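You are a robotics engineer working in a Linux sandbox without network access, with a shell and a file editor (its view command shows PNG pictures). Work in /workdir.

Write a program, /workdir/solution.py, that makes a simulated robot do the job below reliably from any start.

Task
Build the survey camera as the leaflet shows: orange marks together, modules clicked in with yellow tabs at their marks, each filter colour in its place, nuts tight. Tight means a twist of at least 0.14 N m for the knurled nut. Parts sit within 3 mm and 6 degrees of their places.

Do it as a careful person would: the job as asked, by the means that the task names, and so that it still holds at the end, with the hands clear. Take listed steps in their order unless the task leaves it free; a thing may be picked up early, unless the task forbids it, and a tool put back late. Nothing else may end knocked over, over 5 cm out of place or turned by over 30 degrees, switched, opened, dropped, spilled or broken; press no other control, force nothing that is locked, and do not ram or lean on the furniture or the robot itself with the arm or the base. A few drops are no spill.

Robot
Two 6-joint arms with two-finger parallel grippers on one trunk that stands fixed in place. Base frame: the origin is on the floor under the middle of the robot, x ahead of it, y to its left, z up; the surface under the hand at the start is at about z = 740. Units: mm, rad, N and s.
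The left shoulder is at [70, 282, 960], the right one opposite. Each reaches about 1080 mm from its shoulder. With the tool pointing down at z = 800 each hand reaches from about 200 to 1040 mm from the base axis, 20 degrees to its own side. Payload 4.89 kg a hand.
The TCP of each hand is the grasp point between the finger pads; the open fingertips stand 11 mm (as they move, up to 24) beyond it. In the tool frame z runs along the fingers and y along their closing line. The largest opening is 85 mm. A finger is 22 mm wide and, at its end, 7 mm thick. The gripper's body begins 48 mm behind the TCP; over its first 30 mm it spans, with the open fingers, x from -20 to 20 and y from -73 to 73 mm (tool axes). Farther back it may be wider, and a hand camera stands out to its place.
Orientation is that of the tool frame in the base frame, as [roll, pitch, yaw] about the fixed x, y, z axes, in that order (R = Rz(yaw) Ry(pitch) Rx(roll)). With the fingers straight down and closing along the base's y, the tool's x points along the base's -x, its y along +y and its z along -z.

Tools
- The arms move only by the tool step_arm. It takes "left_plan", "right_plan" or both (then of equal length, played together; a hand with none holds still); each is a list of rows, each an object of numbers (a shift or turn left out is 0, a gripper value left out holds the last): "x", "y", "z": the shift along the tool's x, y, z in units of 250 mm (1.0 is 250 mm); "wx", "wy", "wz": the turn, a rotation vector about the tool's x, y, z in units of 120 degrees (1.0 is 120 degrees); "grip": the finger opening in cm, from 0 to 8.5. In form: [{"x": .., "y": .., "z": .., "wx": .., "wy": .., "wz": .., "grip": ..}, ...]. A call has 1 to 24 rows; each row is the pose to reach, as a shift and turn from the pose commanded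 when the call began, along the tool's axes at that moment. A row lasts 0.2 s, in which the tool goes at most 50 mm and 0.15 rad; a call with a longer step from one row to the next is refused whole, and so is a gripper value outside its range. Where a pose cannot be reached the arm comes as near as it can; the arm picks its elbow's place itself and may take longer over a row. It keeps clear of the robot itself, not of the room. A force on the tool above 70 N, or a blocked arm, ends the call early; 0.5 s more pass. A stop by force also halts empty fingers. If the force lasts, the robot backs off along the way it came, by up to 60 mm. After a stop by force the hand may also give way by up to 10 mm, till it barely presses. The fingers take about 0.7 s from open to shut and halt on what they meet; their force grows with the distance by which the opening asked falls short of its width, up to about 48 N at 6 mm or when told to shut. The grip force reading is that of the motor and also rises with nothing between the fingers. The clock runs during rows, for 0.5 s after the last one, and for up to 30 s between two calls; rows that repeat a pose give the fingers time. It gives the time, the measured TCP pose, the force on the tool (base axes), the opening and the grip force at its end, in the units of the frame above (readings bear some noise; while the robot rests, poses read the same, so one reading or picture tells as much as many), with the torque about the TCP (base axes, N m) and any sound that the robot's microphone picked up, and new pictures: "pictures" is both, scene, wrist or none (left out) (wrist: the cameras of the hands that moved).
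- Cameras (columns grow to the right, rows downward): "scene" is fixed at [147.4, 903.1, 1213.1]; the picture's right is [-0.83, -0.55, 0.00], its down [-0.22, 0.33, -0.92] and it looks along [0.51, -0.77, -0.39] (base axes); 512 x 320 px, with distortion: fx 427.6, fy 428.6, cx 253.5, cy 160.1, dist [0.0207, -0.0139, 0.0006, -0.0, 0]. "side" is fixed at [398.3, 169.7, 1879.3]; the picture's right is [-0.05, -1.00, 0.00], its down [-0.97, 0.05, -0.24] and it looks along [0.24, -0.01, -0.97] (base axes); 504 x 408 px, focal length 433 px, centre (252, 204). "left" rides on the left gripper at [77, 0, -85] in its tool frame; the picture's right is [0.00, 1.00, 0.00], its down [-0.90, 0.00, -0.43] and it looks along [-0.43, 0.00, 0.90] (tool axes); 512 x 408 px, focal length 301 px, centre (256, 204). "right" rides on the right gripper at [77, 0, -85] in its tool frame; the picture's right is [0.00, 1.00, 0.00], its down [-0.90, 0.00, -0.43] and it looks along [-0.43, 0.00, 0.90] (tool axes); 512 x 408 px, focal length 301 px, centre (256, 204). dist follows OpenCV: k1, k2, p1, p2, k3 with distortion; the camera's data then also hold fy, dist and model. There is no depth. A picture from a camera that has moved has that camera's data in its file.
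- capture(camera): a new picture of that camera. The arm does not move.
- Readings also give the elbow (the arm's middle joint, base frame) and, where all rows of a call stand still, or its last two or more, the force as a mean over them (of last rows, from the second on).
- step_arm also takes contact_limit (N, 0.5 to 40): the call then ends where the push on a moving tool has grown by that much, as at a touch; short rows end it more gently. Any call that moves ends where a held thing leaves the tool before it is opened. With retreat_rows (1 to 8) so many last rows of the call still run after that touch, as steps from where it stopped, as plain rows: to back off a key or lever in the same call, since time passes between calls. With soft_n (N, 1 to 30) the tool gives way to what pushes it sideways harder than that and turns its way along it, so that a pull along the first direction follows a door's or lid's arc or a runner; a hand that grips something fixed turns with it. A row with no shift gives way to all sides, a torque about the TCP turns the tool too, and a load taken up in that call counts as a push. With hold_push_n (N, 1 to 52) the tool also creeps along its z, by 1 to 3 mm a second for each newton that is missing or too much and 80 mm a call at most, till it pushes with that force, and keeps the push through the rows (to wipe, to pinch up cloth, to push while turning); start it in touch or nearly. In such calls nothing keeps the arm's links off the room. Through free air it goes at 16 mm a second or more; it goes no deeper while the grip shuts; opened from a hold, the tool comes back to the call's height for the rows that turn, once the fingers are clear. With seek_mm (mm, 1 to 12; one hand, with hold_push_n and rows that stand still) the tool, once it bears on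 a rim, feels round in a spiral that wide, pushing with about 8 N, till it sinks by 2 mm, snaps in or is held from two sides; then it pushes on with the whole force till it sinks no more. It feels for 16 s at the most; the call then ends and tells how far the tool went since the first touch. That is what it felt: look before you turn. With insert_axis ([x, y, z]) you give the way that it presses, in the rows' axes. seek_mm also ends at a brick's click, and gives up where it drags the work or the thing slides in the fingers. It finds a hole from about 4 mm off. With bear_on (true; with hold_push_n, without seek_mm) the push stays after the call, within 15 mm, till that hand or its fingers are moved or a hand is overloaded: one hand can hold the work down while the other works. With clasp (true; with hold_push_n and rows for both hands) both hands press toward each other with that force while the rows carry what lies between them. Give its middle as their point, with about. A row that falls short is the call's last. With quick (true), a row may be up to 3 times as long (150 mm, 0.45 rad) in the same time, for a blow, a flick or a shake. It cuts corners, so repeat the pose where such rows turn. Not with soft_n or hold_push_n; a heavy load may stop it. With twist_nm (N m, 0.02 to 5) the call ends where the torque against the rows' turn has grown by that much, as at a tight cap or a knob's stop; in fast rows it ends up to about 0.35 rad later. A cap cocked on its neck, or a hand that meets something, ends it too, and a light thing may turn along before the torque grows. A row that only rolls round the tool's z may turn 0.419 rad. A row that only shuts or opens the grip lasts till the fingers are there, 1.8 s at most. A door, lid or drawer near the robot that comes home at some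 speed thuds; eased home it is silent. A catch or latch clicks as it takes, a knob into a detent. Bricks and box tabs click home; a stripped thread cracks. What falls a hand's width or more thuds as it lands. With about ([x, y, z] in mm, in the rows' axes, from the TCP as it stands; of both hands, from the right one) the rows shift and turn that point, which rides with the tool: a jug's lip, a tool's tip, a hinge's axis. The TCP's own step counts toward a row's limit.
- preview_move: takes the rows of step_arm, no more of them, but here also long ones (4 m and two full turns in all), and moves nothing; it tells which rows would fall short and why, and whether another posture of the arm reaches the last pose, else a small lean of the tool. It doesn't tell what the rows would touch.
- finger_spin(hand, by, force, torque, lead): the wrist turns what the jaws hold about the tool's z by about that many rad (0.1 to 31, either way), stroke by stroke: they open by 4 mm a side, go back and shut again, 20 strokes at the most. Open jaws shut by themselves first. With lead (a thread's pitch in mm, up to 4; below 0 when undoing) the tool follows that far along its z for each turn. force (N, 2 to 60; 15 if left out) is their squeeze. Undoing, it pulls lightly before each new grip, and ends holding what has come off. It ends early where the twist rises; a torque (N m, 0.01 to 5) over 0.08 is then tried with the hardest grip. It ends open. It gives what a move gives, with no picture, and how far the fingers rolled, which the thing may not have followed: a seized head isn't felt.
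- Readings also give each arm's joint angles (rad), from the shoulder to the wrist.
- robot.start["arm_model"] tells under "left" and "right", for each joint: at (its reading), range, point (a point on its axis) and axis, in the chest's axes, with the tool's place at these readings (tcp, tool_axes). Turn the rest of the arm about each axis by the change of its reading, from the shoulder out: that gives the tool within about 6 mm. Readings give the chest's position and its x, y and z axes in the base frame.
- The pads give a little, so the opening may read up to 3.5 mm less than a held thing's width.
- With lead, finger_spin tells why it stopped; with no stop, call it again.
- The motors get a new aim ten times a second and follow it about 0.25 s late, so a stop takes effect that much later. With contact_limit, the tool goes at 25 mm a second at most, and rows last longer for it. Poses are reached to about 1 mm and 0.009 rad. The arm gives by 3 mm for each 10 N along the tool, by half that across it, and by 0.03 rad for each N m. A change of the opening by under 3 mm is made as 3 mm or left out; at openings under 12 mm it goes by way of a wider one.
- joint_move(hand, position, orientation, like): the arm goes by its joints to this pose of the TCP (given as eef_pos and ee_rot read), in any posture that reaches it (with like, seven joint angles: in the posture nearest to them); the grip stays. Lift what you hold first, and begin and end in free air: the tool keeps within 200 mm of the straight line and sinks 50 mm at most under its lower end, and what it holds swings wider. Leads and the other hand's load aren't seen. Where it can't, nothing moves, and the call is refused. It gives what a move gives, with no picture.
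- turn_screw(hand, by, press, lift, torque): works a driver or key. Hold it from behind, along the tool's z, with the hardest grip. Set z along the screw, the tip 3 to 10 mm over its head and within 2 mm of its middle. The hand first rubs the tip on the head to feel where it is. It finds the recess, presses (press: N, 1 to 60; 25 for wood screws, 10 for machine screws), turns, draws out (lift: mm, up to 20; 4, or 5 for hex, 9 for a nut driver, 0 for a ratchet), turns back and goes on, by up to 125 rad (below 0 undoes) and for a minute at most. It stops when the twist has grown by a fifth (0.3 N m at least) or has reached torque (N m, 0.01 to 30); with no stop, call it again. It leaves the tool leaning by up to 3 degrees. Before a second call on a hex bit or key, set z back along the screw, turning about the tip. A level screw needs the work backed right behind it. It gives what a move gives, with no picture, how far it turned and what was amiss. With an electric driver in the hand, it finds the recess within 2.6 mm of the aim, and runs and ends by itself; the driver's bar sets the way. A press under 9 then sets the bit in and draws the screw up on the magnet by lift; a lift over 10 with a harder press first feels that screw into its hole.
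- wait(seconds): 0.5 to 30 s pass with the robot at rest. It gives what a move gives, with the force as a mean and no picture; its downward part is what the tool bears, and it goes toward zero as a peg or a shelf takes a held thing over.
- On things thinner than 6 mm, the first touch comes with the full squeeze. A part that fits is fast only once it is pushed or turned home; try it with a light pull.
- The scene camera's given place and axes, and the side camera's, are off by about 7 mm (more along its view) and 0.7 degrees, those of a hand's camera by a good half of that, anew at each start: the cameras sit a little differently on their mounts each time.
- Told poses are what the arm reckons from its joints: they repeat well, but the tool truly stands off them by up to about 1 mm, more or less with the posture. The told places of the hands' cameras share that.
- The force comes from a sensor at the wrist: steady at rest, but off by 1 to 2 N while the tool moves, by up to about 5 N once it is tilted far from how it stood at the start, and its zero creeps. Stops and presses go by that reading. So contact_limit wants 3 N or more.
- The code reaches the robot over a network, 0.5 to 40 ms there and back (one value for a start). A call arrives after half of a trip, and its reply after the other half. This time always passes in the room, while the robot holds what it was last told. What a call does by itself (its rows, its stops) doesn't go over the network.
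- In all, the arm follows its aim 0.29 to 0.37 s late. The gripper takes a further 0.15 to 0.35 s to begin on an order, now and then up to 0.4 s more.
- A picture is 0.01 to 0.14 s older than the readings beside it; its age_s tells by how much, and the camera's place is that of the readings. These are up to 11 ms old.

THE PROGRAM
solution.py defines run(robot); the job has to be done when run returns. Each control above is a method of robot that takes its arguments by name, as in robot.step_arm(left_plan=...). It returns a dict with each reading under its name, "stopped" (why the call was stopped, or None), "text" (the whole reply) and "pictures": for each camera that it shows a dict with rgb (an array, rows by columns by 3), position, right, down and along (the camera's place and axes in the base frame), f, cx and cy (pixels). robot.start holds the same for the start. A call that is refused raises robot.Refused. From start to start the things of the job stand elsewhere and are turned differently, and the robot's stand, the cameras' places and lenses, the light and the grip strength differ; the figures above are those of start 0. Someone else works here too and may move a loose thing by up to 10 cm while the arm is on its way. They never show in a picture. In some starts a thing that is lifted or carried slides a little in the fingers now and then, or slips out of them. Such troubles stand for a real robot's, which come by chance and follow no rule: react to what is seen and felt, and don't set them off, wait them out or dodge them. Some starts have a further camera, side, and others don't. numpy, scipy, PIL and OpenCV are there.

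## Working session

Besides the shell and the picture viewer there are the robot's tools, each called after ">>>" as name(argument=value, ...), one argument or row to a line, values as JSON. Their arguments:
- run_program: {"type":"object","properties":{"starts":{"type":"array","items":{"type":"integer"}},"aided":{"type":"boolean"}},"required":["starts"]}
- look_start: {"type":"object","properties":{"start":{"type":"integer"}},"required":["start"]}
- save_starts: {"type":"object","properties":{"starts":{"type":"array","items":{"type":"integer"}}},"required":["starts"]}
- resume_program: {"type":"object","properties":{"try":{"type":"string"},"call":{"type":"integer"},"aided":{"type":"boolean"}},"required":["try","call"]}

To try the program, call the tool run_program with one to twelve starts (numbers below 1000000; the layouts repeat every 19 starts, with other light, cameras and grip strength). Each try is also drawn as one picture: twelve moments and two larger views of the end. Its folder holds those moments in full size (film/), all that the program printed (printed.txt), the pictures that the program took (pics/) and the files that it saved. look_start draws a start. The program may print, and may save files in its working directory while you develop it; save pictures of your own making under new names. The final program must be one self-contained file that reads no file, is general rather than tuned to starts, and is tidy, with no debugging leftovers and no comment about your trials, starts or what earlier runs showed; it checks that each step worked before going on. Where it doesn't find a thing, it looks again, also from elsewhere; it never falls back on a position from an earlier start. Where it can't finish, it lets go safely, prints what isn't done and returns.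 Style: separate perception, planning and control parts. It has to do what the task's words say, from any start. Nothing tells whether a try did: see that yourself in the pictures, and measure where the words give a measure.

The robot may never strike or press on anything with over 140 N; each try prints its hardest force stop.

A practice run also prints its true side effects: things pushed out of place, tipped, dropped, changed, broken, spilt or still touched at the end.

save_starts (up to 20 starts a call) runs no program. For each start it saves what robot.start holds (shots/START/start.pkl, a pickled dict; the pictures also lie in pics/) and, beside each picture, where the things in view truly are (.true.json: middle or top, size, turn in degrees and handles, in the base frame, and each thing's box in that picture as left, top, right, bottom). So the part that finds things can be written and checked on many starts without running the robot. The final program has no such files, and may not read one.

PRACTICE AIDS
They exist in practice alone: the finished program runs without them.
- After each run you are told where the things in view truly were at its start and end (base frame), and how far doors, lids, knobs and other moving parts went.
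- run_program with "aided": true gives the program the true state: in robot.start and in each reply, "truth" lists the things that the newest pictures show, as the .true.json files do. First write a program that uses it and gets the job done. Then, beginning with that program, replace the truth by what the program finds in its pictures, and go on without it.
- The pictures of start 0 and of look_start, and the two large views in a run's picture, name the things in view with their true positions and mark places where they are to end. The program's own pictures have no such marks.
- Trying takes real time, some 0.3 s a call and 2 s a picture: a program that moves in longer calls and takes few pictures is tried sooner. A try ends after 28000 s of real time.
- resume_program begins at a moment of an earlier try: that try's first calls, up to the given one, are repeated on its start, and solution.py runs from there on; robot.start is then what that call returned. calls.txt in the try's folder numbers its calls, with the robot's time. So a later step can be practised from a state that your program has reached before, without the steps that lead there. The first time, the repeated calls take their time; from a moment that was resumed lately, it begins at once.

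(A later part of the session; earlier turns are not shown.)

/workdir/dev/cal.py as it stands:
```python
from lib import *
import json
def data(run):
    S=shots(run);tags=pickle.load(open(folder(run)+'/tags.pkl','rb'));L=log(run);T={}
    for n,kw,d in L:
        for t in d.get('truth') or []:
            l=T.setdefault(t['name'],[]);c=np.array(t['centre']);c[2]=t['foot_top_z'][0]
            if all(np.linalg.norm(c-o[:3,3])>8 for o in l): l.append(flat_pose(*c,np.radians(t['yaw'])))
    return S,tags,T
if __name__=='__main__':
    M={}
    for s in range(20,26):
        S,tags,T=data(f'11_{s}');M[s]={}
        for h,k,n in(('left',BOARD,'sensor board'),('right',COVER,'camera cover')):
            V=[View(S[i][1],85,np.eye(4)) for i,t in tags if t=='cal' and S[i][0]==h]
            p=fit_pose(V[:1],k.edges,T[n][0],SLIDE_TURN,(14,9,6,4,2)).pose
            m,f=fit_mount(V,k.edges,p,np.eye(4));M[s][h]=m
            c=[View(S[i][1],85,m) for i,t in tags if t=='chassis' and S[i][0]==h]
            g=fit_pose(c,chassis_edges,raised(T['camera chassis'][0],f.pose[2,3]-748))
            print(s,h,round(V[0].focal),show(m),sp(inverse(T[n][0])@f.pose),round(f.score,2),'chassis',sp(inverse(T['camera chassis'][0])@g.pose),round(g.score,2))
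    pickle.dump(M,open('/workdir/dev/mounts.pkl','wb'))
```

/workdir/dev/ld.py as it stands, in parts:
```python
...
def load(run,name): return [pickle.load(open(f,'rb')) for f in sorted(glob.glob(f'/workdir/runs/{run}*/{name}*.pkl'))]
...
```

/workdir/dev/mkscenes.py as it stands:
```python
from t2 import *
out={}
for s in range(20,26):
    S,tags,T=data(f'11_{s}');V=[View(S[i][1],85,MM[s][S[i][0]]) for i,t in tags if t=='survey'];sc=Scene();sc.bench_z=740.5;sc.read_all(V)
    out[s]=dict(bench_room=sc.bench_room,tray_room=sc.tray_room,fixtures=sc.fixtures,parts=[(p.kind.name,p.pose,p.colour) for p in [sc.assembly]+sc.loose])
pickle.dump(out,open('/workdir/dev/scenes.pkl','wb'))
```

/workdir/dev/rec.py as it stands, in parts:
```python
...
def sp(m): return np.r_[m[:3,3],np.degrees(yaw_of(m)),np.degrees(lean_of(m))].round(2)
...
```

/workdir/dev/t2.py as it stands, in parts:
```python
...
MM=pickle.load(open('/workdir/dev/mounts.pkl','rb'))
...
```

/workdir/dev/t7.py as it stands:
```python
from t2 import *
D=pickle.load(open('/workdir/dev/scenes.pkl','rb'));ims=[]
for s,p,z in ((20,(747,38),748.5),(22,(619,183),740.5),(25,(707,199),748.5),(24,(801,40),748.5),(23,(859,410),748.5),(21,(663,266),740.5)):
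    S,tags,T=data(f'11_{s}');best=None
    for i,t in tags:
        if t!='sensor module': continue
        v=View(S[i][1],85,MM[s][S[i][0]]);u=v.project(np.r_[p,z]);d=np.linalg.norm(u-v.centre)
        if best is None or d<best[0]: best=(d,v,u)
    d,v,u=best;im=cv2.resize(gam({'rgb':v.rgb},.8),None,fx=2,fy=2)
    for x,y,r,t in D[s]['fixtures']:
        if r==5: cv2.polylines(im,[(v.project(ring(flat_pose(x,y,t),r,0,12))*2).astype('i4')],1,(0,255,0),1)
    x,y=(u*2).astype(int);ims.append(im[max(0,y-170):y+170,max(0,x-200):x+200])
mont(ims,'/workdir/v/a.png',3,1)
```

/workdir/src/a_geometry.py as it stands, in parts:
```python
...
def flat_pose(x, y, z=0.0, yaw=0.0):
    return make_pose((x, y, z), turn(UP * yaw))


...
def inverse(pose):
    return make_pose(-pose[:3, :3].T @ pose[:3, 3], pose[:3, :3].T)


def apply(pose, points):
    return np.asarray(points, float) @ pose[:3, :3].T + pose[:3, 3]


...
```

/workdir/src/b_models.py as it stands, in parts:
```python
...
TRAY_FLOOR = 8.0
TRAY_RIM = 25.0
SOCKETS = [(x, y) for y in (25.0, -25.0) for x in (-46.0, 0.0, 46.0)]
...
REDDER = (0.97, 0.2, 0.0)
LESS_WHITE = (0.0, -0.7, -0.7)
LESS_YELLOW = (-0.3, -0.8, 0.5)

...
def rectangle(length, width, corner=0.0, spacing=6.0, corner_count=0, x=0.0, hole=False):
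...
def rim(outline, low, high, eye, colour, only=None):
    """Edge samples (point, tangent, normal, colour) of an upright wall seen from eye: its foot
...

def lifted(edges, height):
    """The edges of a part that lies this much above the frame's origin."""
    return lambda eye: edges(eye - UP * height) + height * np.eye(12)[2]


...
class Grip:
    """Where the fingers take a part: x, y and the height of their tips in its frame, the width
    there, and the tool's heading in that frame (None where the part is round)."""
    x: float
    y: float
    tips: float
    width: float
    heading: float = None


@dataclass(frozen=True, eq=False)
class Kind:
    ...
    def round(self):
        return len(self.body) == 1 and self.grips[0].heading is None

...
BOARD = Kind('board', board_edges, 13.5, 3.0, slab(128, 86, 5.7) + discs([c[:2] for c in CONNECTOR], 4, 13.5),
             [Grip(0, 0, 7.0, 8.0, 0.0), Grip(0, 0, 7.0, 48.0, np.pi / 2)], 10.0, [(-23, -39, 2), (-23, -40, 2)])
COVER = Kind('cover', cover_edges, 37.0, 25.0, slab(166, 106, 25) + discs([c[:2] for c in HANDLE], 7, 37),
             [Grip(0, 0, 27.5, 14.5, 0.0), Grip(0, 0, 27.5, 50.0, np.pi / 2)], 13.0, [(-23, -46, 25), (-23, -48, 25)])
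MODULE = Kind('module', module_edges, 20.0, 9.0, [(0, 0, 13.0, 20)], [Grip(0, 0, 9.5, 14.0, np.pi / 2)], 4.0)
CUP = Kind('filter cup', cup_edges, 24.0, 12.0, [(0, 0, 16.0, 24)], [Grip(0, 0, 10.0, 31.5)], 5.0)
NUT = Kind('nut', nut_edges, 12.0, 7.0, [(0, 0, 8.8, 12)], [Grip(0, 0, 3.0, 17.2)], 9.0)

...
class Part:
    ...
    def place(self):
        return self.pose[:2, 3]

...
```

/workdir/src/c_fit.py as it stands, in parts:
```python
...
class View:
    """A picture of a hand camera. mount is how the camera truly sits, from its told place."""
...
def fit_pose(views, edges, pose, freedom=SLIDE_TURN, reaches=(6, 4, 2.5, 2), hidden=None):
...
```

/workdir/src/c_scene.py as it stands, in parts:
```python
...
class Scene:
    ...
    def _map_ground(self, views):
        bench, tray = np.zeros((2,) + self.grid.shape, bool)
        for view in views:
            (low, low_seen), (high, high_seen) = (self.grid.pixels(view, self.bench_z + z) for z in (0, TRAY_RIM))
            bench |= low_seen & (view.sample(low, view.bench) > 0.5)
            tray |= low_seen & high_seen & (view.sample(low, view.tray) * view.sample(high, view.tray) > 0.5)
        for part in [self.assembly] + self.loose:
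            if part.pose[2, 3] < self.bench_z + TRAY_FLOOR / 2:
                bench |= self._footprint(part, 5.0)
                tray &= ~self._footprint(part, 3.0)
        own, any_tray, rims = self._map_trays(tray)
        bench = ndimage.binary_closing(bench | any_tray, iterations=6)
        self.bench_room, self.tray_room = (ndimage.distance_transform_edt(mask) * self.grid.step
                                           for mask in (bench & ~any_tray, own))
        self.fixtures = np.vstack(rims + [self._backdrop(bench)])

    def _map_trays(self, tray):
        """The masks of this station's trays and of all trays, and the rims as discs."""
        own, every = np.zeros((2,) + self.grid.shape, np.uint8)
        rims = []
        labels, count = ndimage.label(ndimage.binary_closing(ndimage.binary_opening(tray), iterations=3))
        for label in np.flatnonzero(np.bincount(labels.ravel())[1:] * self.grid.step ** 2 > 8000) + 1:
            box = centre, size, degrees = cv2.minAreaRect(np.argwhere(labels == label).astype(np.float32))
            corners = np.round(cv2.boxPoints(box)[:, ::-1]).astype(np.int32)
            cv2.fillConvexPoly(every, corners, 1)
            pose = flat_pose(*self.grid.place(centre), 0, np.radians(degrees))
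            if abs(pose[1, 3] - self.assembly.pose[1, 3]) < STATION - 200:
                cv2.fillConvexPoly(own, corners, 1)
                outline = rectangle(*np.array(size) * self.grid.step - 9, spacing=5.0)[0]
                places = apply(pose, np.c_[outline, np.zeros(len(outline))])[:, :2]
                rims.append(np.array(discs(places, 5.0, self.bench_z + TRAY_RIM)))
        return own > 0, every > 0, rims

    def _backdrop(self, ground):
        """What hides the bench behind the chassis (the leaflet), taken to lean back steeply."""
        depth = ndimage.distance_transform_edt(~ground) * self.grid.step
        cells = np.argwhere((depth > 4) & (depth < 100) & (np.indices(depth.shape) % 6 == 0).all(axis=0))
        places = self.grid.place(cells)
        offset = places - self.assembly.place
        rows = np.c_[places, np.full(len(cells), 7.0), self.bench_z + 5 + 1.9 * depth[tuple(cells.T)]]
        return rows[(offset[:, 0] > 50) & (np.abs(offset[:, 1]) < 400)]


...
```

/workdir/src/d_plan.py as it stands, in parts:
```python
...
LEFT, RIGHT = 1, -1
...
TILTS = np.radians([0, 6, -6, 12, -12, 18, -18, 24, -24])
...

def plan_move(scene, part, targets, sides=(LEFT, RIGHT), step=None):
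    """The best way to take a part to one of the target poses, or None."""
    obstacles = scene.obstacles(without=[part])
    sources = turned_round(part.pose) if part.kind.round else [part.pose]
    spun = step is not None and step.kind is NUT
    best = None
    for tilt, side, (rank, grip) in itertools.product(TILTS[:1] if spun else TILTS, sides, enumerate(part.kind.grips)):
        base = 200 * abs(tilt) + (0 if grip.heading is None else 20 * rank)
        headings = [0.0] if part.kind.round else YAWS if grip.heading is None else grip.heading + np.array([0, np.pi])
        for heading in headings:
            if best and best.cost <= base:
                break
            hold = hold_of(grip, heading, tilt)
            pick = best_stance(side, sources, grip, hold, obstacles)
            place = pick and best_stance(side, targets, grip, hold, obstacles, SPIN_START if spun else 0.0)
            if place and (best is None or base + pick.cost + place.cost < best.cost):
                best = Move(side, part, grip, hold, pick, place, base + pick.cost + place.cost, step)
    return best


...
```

View /workdir/v/a.png

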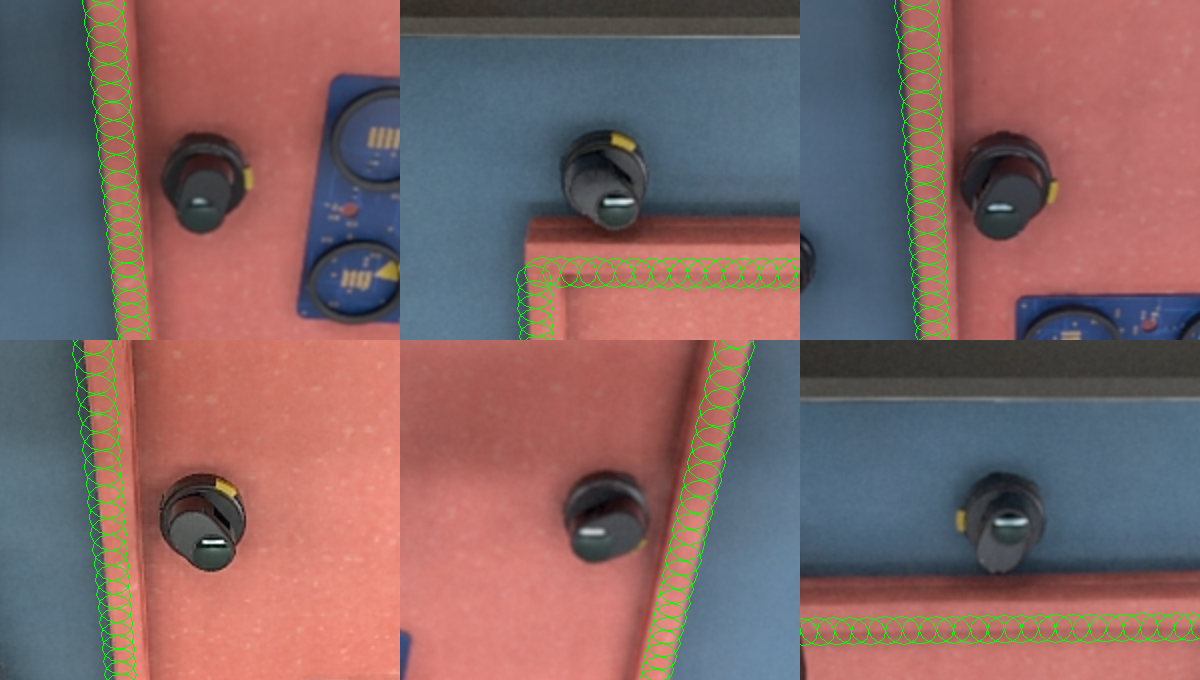

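```bash
cd /workdir; python3 - <<'E'
p='src/b_models.py';s=open(p).read()
s=s.replace("TRAY_RIM = 25.0","TRAY_RIM = 24.0")
s=s.replace("LESS_WHITE = (0.0, -0.7, -0.7)\n","LESS_RED = (-0.55, 0.35, 0.75)\nLESS_WHITE = (0.0, -0.7, -0.7)\n")
s=s.replace('''def lifted(edges, height):''','''def wall_edges(length):
    """The outer face of a tray's wall, which runs along y and looks toward x."""
    along = np.arange(12 - length / 2, length / 2 - 12, 8.0)
    outline = np.c_[0 * along, along], np.tile([1.0, 0.0], (len(along), 1))
    return lambda eye: rim(outline, 0, TRAY_RIM, eye, LESS_RED)


def lifted(edges, height):''')
s=s.replace('''    there, and the tool's heading in that frame (None where the part is round)."""''','''    there, and the tool's heading in that frame (None where the part is round). A makeshift grip
    serves only to fetch the part out of a tight place."""''')
s=s.replace("    heading: float = None\n","    heading: float = None\n    makeshift: bool = False\n")
s=s.replace("[(0, 0, 13.0, 20)], [Grip(0, 0, 9.5, 14.0, np.pi / 2)], 4.0)","[(0, 0, 13.0, 20)],\n              [Grip(0, 0, 9.5, 14.0, np.pi / 2), Grip(0, 0, 2.0, 25.5, None, True), Grip(0, 0, 17.1, 14.0, np.pi / 2, True)], 4.0)")
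s=s.replace("[Grip(0, 0, 10.0, 31.5)], 5.0)","[Grip(0, 0, 10.0, 31.5), Grip(0, 0, 19.0, 25.0, None, True)], 5.0)")
open(p,'w').write(s)
p='src/c_scene.py';s=open(p).read()
s=s.replace("self._map_trays(tray)","self._map_trays(views, tray)").replace("def _map_trays(self, tray)","def _map_trays(self, views, tray)")
a=s.index("                outline = rectangle(*np.array(size)");b=s.index("        return own > 0")
s=s[:a]+'''                rims += [self._wall(views, pose @ flat_pose(0, 0, 0, k * np.pi / 2), *np.roll(size, k) * self.grid.step)
                         for k in range(4)]
'''+s[b:]
s=s.replace("pose = flat_pose(*self.grid.place(centre), 0, np.radians(degrees))","pose = flat_pose(*self.grid.place(centre), self.bench_z, np.radians(degrees))")
s=s.replace('''    def _backdrop(''','''    @staticmethod
    def _wall(views, tray_pose, across, length):
        pose = tray_pose @ flat_pose(across / 2, 0)
        fit = fit_pose(views, wall_edges(length), pose, (5, 0, 0, 0, 0, 0.02), (7, 4, 2))
        along = np.arange(1 - length / 2, length / 2, 3.0)
        tops = apply(fit.pose if fit.score > 0.4 else pose, [(-4.0, y, TRAY_RIM) for y in along])
        return np.c_[tops[:, :2], np.full(len(tops), 4.3), tops[:, 2]]

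    def _backdrop(''')
open(p,'w').write(s)
p='src/d_plan.py';s=open(p).read()
s=s.replace('''    for tilt, side, (rank, grip) in itertools.product(TILTS[:1] if spun else TILTS, sides, enumerate(part.kind.grips)):
        base = 200 * abs(tilt) + (0 if grip.heading is None else 20 * rank)
''','''    grips = [grip for grip in part.kind.grips if not (step and grip.makeshift)]
    for tilt, side, grip in itertools.product(TILTS[:1] if spun else TILTS, (LEFT, RIGHT), grips):
        base = 200 * abs(tilt) + grip.drawback
''').replace("def plan_move(scene, part, targets, sides=(LEFT, RIGHT), step=None)","def plan_move(scene, part, targets, step=None)")
open(p,'w').write(s)
p='src/b_models.py';s=open(p).read()
s=s.replace('''A makeshift grip
    serves only to fetch the part out of a tight place."""''','''drawback counts
    against the grip; a makeshift one serves only to fetch the part out of a tight place."""''')
s=s.replace("    makeshift: bool = False\n","    drawback: float = 0.0\n    makeshift: bool = False\n")
s=s.replace("Grip(0, 0, 2.0, 25.5, None, True), Grip(0, 0, 17.1, 14.0, np.pi / 2, True)], 4.0)","Grip(0, 0, 2.0, 25.5, None, 10, True),\n               Grip(0, 0, 17.1, 14.0, np.pi / 2, 60, True)], 4.0)")
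s=s.replace("Grip(0, 0, 19.0, 25.0, None, True)","Grip(0, 0, 19.0, 25.0, None, 30, True)")
s=s.replace("Grip(0, 0, 7.0, 48.0, np.pi / 2)","Grip(0, 0, 7.0, 48.0, np.pi / 2, 20)").replace("Grip(0, 0, 27.5, 50.0, np.pi / 2)","Grip(0, 0, 27.5, 50.0, np.pi / 2, 20)")
open(p,'w').write(s)
E
cd dev; python3 mkscenes.py; sed -i 's/if r==5:/if r==4.3:/' t7.py; python3 t7.py; python3 tp.py 20 21 22 23 24 25 | cut -c1-170; python3 t7.py
```

```text
== start 20 [ 713.9  -115.63  740.5    80.1     0.  ] 0.0
  0.3s -1 module [653. 135.] -> module at (-46, -25) cost 46=11+35 tilt 0 gaps 27.0 27.0
  0.3s -1 module [747.  38.] -> [ 742.     80.    748.5  -164.57    0.  ] cost 16=6+0 tilt 0 gaps 38.5 38.5
== start 21 [917.11 -20.11 740.5   87.88   0.  ] 4002.8025906903786
  5.3s -1 nut [823. -88.] -> [ 728.  -102.   740.5   15.     0. ] cost 0=0+0 tilt 0 gaps 30.2 30.2
  5.2s 1 purple filter cup [823. -15.] -> [686.  -60.  740.5 -30.    0. ] cost 1=1+0 tilt 0 gaps 44.5 44.5
  4.0s -1 chassis [917. -20.] -> [817.11 -10.11 740.5   87.88   0.  ] cost 0=0+0 tilt 0 gaps 22.0 22.0
  0.1s 1 module [872. 131.] -> module at (-46, -25) cost 66=16+29 tilt 6 gaps 27.0 21.0
  0.6s 1 module [673. 178.] -> [742.  150.  748.5  63.5   0. ] cost 111=39+0 tilt 18 gaps 38.5 38.5
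  0.0s -1 cover [ 906. -274.] -> cover at (0, 0) cost 45=8+37 tilt 0 gaps 27.5 27.5
== start 22 [817.34  19.24 740.5  -89.56   0.  ] 30.77014067631812
  0.5s -1 chassis [817.  19.] -> [797.34  -0.76 740.5  -89.56   0.  ] cost 0=0+0 tilt 0 gaps 22.0 22.0
  0.2s 1 module [745. 237.] -> module at (46, 25) cost 46=9+37 tilt 0 gaps 27.0 27.0
  0.1s 1 module [734. 104.] -> module at (-46, -25) cost 50=16+34 tilt 0 gaps 21.0 27.0
  0.6s 1 module [619. 183.] -> [616.   122.   740.5  -57.91   0.  ] cost 113=40+0 tilt 18 gaps 38.5 38.5
  0.4s -1 red filter cup [923.  -7.] -> red filter cup at (0, 25) cost 68=5+20 tilt 12 gaps 44.5 44.5
  1.2s 1 nut [730.  45.] -> [686.   38.  740.5 -15.    0. ] cost 55=33+1 tilt 6 gaps 30.2 30.2
== start 23 [932.8    3.71 740.5   28.64   0.  ] 5924.13941818828
  4.9s 1 nut [795. -11.] -> [742.   94.  740.5 -15.    0. ] cost 1=1+0 tilt 0 gaps 30.2 30.2
  3.2s 1 white filter cup [704. -54.] -> [672.  -60.  740.5 -30.    0. ] cost 0=0+0 tilt 0 gaps 44.5 44.5
  0.9s 1 chassis [933.   4.] -> [782.8  -16.29 740.5   16.64   0.  ] cost 2=2+0 tilt 0 gaps 22.0 22.0
  0.3s 1 module [850. 330.] -> module at (-46, 25) cost 47=10+37 tilt 0 gaps 27.0 27.0
  0.2s 1 module [668. 436.] -> module at (46, 25) cost 48=5+44 tilt 0 gaps 27.0 27.0
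  0.1s 1 module [731. 251.] -> module at (-46, -25) cost 58=21+37 tilt 0 gaps 21.0 27.0
  0.0s 1 module [859. 410.] -> module at (0, -25) cost 59=55+4 tilt 0 gaps 21.0 27.0
  0.2s 1 module [699. 370.] -> [658.   178.   740.5  -33.27   0.  ] cost 71=40+1 tilt 6 gaps 38.5 38.5
  0.2s -1 nut [726.  40.] -> nut at (71, -41) cost 58=33+25 tilt 0 gaps 30.2 30.2
== start 24 [ 896.23  -81.    740.5  -167.64    0.  ] 2237.6432051426164
  3.7s -1 nut [760. -63.] -> [756.   66.  748.5  30.    0. ] cost 1=0+0 tilt 0 gaps 30.2 30.2
  2.2s -1 nut [721. -71.] -> [ 658.  -158.   740.5   15.     0. ] cost 0=0+0 tilt 0 gaps 30.2 30.2
  0.7s -1 chassis [896. -81.] -> [ 756.23  -51.    740.5  -179.64    0.  ] cost 2=0+1 tilt 0 gaps 22.0 22.0
  0.3s 1 module [816. 332.] -> module at (-46, 25) cost 46=6+40 tilt 0 gaps 27.0 27.0
  0.2s 1 module [827. 161.] -> module at (-46, -25) cost 48=6+43 tilt 0 gaps 27.0 27.0
  0.1s 1 module [801.  40.] -> module at (46, -25) cost 152=41+27 tilt 24 gaps 27.0 21.0
== start 25 [812.44   8.3  740.5  175.34   0.  ] 136.7845830826115
  0.5s -1 chassis [812.   8.] -> [782.44   8.3  740.5  175.34   0.  ] cost 0=0+0 tilt 0 gaps 22.0 22.0
  0.2s 1 module [707. 199.] -> [658.   234.   748.5  -28.55   0.  ] cost 31=21+1 tilt 0 gaps 38.5 38.5
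  0.1s 1 module [658. 234.] -> module at (46, -25) cost 45=6+39 tilt 0 gaps 27.0 27.0
```

View /workdir/v/a.png

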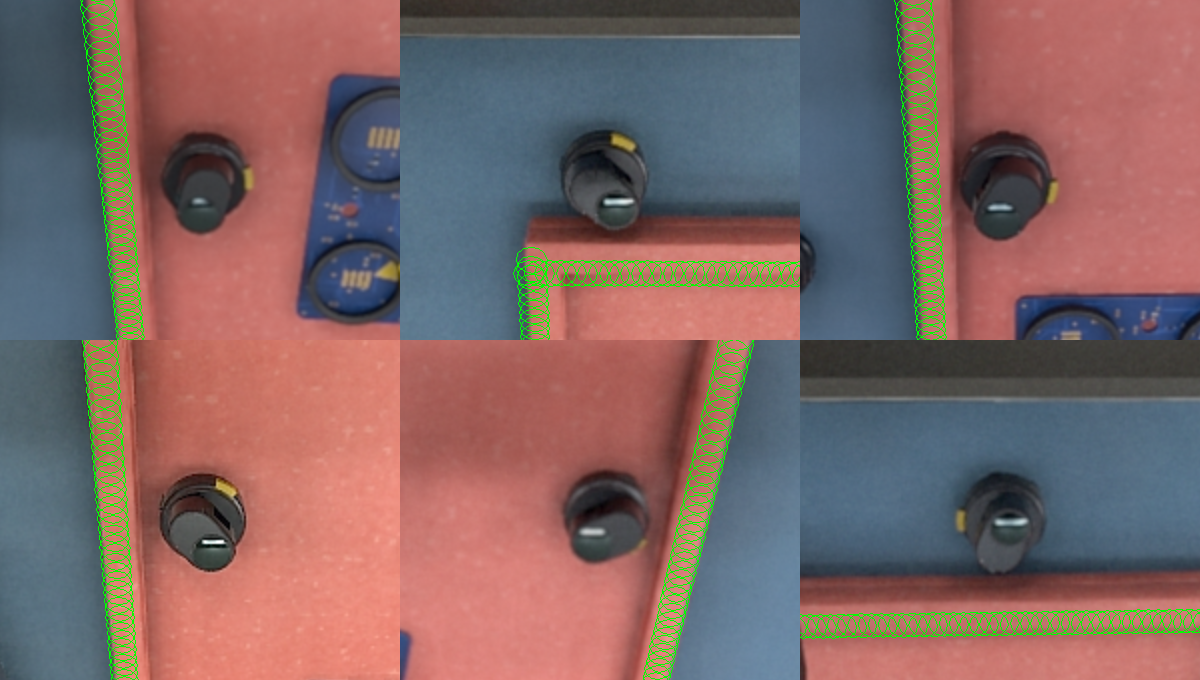

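```bash
cd /workdir/dev; cat > t8.py <<'E'
from t2 import *
D=pickle.load(open('/workdir/dev/scenes.pkl','rb'))
for s in (20,22,25):
    S,tags,T=data(f'11_{s}');V=[View(S[i][1],85,MM[s][S[i][0]]) for i,t in tags]
    F=D[s]['fixtures'];F=F[F[:,2]==4.3];cuts=[0]+list(np.flatnonzero(np.abs(np.linalg.norm(np.diff(F[:,:2],axis=0),axis=1)-3)>.01)+1)+[len(F)]
    for a,b in zip(cuts,cuts[1:]):
        w=F[a:b];d=w[-1,:2]-w[0,:2];L=np.linalg.norm(d);pose=flat_pose(*w[:,:2].mean(0),740.5,np.arctan2(d[1],d[0])-np.pi/2)@flat_pose(4,0)
        along=np.arange(12-L/2,L/2-12,8.);o=np.c_[0*along,along],np.tile([1.,0.],(len(along),1))
        r=[fit_pose(V,lambda eye:rim(o,0,24,eye,LESS_RED,k),pose,(5,0,8,0,0,.02),(6,4,2,2)) for k in('far','near')]
        print(s,sp(pose).round(),round(L),[(sp(inverse(pose)@f.pose)[[0,2]].tolist(),round(f.score,2),f.count) for f in r])
E
python3 t8.py
```

```text
20 [ 686. -252.  740.   91.    0.] 306 [([2.69, -8.88], 0.92, 167), ([1.04, 0.12], 0.92, 151)]
20 [ 531. -374.  740. -180.    0.] 246 [([-1.88, 6.59], 0.47, 57), ([0.08, 3.65], 0.91, 81)]
20 [ 686. -500.  740.  -90.    0.] 306 [([-0.27, -8.5], 0.7, 229), ([0.39, 3.5], 0.84, 62)]
20 [ 841. -376.  740.    0.    0.] 246 [([3.68, -10.33], 0.93, 225), ([0.0, 0.0], 0.0, 0)]
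20 [686. 260. 740.  90.   0.] 306 [([0.83, -7.61], 0.79, 197), ([-2.48, -5.82], 0.85, 111)]
20 [532. 136. 740. 180.   0.] 246 [([0.0, 0.0], 0.0, 26), ([-0.51, 6.69], 0.65, 132)]
20 [686.  11. 740. -90.   0.] 306 [([1.51, -8.3], 0.69, 218), ([0.15, -0.1], 0.8, 175)]
20 [841. 136. 740.   0.   0.] 246 [([3.51, -8.27], 0.91, 252), ([0.0, 0.0], 0.0, 0)]
22 [ 787. -101.  740.   90.    0.] 300 [([4.03, -8.71], 0.77, 235), ([1.19, 0.95], 0.82, 176)]
22 [ 634. -224.  740. -180.    0.] 246 [([1.42, -8.23], 0.97, 58), ([-0.17, -0.23], 0.87, 113)]
22 [ 785. -345.  740.  -90.    0.] 300 [([2.88, -7.47], 0.9, 162), ([1.41, 0.36], 0.75, 140)]
22 [ 939. -224.  740.   -1.    0.] 246 [([6.79, -10.1], 0.85, 233), ([0.0, 0.0], 0.0, 0)]
22 [787. 411. 740.  90.   0.] 300 [([0.08, -7.7], 0.87, 220), ([0.4, 3.86], 0.93, 95)]
22 [ 635.  286.  740. -180.    0.] 246 [([-2.01, 1.16], 0.79, 39), ([1.93, 2.36], 0.61, 131)]
22 [785. 160. 740. -90.   0.] 300 [([-0.5, -7.85], 0.82, 186), ([0.81, 5.79], 0.79, 224)]
22 [940. 284. 740.   0.   0.] 246 [([6.12, -9.49], 0.86, 211), ([0.0, 0.0], 0.0, 0)]
25 [735. 426. 740.  90.   0.] 303 [([-0.78, -6.49], 0.91, 179), ([0.12, 2.47], 0.92, 64)]
25 [580. 301. 740. 180.   0.] 249 [([0.0, 0.0], 0.0, 12), ([-0.51, -0.14], 0.71, 116)]
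25 [732. 175. 740. -90.   0.] 303 [([0.4, -7.38], 0.9, 219), ([-0.37, 0.81], 0.53, 246)]
25 [887. 298. 740.  -1.   0.] 249 [([4.04, -7.62], 0.92, 256), ([0.0, 0.0], 0.0, 0)]
25 [738. -99. 740.  90.   0.] 303 [([1.3, -9.39], 0.91, 223), ([0.09, 2.16], 0.88, 182)]
25 [ 584. -224.  740.  180.    0.] 246 [([0.8, -7.49], 1.0, 49), ([0.59, 1.63], 0.88, 129)]
25 [ 736. -348.  740.  -90.    0.] 303 [([2.34, -7.46], 0.93, 182), ([1.62, 1.73], 0.94, 101)]
25 [ 890. -226.  740.   -0.    0.] 246 [([4.97, -9.42], 0.81, 272), ([0.0, 0.0], 0.0, 0)]
```

```bash
cd /workdir; python3 - <<'E'
p='src/b_models.py';s=open(p).read()
s=s.replace("TRAY_RIM = 24.0","TRAY_RIM = 16.0")
s=s.replace(''', Grip(0, 0, 2.0, 25.5, None, 10, True),
               Grip(0, 0, 17.1, 14.0, np.pi / 2, 60, True)], 4.0)''',''', Grip(0, 0, 2.0, 25.5, None, 10, True)], 4.0)''')
s=s.replace("[Grip(0, 0, 3.0, 17.2)], 9.0)","[Grip(0, 0, 3.0, 17.2), Grip(0, 0, 9.1, 17.2, None, 60, True)], 9.0)")
open(p,'w').write(s)
E
cd dev; python3 mkscenes.py;  python3 tp.py 20 21 22 23 24 25 | cut -c1-170; cp ../v/a.png ../v/b.png; python3 t7.py; python3 t8.py | head -8
```

```text
== start 20 [ 713.9  -115.63  740.5    80.1     0.  ] 0.0
  0.4s -1 module [653. 135.] -> module at (-46, -25) cost 46=11+35 tilt 0 gaps 27.0 27.0
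  0.1s -1 module [747.  38.] -> module at (46, -25) cost 79=44+35 tilt 0 gaps 27.0 27.0
== start 21 [917.11 -20.11 740.5   87.88   0.  ] 4002.8025906903786
  4.9s -1 nut [823. -88.] -> [ 728.  -102.   740.5   15.     0. ] cost 0=0+0 tilt 0 gaps 30.2 30.2
  4.3s 1 purple filter cup [823. -15.] -> [686.  -60.  740.5 -30.    0. ] cost 1=1+0 tilt 0 gaps 44.5 44.5
  3.5s -1 chassis [917. -20.] -> [817.11 -10.11 740.5   87.88   0.  ] cost 0=0+0 tilt 0 gaps 22.0 22.0
  0.1s 1 module [831. 316.] -> module at (-46, -25) cost 61=11+29 tilt 6 gaps 27.0 21.0
  0.0s 1 module [673. 178.] -> module at (46, -25) cost 144=36+24 tilt 24 gaps 27.0 21.0
  0.0s -1 cover [ 906. -274.] -> cover at (0, 0) cost 45=8+37 tilt 0 gaps 27.5 27.5
== start 22 [817.34  19.24 740.5  -89.56   0.  ] 30.77014067631812
  0.4s 1 chassis [817.  19.] -> [797.34  -0.76 740.5  -89.56   0.  ] cost 0=0+0 tilt 0 gaps 22.0 22.0
  0.2s 1 module [745. 237.] -> module at (46, 25) cost 46=9+37 tilt 0 gaps 27.0 27.0
  0.1s 1 module [734. 104.] -> module at (-46, -25) cost 50=16+34 tilt 0 gaps 21.0 27.0
  0.5s 1 module [619. 183.] -> [616.   122.   740.5  -57.91   0.  ] cost 112=39+0 tilt 18 gaps 38.5 38.5
  0.5s -1 red filter cup [923.  -7.] -> red filter cup at (0, 25) cost 68=5+20 tilt 12 gaps 44.5 44.5
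  1.5s 1 nut [730.  45.] -> [686.   38.  740.5 -15.    0. ] cost 55=33+1 tilt 6 gaps 30.2 30.2
== start 23 [932.8    3.71 740.5   28.64   0.  ] 5924.13941818828
  4.7s 1 nut [795. -11.] -> [742.   94.  740.5 -15.    0. ] cost 1=1+0 tilt 0 gaps 30.2 30.2
  3.2s 1 white filter cup [704. -54.] -> [672.  -60.  740.5 -30.    0. ] cost 0=0+0 tilt 0 gaps 44.5 44.5
  1.0s 1 chassis [933.   4.] -> [782.8  -16.29 740.5   16.64   0.  ] cost 2=2+0 tilt 0 gaps 22.0 22.0
  0.2s 1 module [850. 330.] -> module at (-46, 25) cost 47=10+37 tilt 0 gaps 27.0 27.0
  0.2s 1 module [668. 436.] -> module at (46, 25) cost 48=5+44 tilt 0 gaps 27.0 27.0
  0.1s 1 module [731. 251.] -> module at (-46, -25) cost 55=18+37 tilt 0 gaps 21.0 27.0
  0.0s 1 module [859. 410.] -> module at (0, -25) cost 45=41+4 tilt 0 gaps 27.0 27.0
  0.3s 1 module [699. 370.] -> [658.   178.   740.5  -33.27   0.  ] cost 93=41+1 tilt 12 gaps 38.5 38.5
  0.2s -1 nut [726.  40.] -> nut at (71, -41) cost 58=33+25 tilt 0 gaps 30.2 30.2
== start 24 [ 896.23  -81.    740.5  -167.64    0.  ] 2237.6432051426164
  4.0s -1 nut [760. -63.] -> [756.   66.  748.5  30.    0. ] cost 1=0+0 tilt 0 gaps 30.2 30.2
  2.2s -1 nut [721. -71.] -> [ 658.  -158.   740.5   15.     0. ] cost 0=0+0 tilt 0 gaps 30.2 30.2
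  0.6s -1 chassis [896. -81.] -> [ 756.23  -51.    740.5  -179.64    0.  ] cost 2=0+1 tilt 0 gaps 22.0 22.0
  0.2s 1 module [827. 161.] -> module at (-46, -25) cost 48=6+43 tilt 0 gaps 27.0 27.0
  0.1s 1 module [801.  40.] -> module at (46, -25) cost 75=21+33 tilt 6 gaps 27.0 21.0
== start 25 [812.44   8.3  740.5  175.34   0.  ] 136.7845830826115
  0.4s -1 chassis [812.   8.] -> [782.44   8.3  740.5  175.34   0.  ] cost 0=0+0 tilt 0 gaps 22.0 22.0
  0.1s 1 module [707. 199.] -> module at (46, -25) cost 73=33+39 tilt 0 gaps 27.0 27.0
20 [ 688. -249.  740.   90.    0.] 306 [([0.45, -9.01], 0.93, 168), ([-1.29, 0.15], 0.9, 152)]
20 [ 531. -374.  740. -180.    0.] 246 [([-1.88, 6.58], 0.47, 57), ([0.08, 3.65], 0.91, 81)]
20 [ 686. -501.  740.  -90.    0.] 306 [([-1.16, -8.51], 0.69, 229), ([-0.5, 3.51], 0.84, 62)]
20 [ 844. -376.  740.   -0.    0.] 246 [([0.79, -10.34], 0.92, 225), ([0.0, 0.0], 0.0, 0)]
20 [688. 261. 740.  90.   0.] 309 [([-0.13, -7.71], 0.78, 196), ([0.12, 2.02], 0.69, 108)]
20 [532. 136. 740. 180.   0.] 246 [([0.0, 0.0], 0.0, 26), ([-0.51, 6.69], 0.65, 132)]
20 [688.  10. 740. -90.   0.] 309 [([0.61, -8.28], 0.7, 218), ([-0.75, -0.1], 0.8, 175)]
20 [844. 134. 740.   0.   0.] 246 [([0.26, -8.28], 0.89, 254), ([0.0, 0.0], 0.0, 0)]
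```

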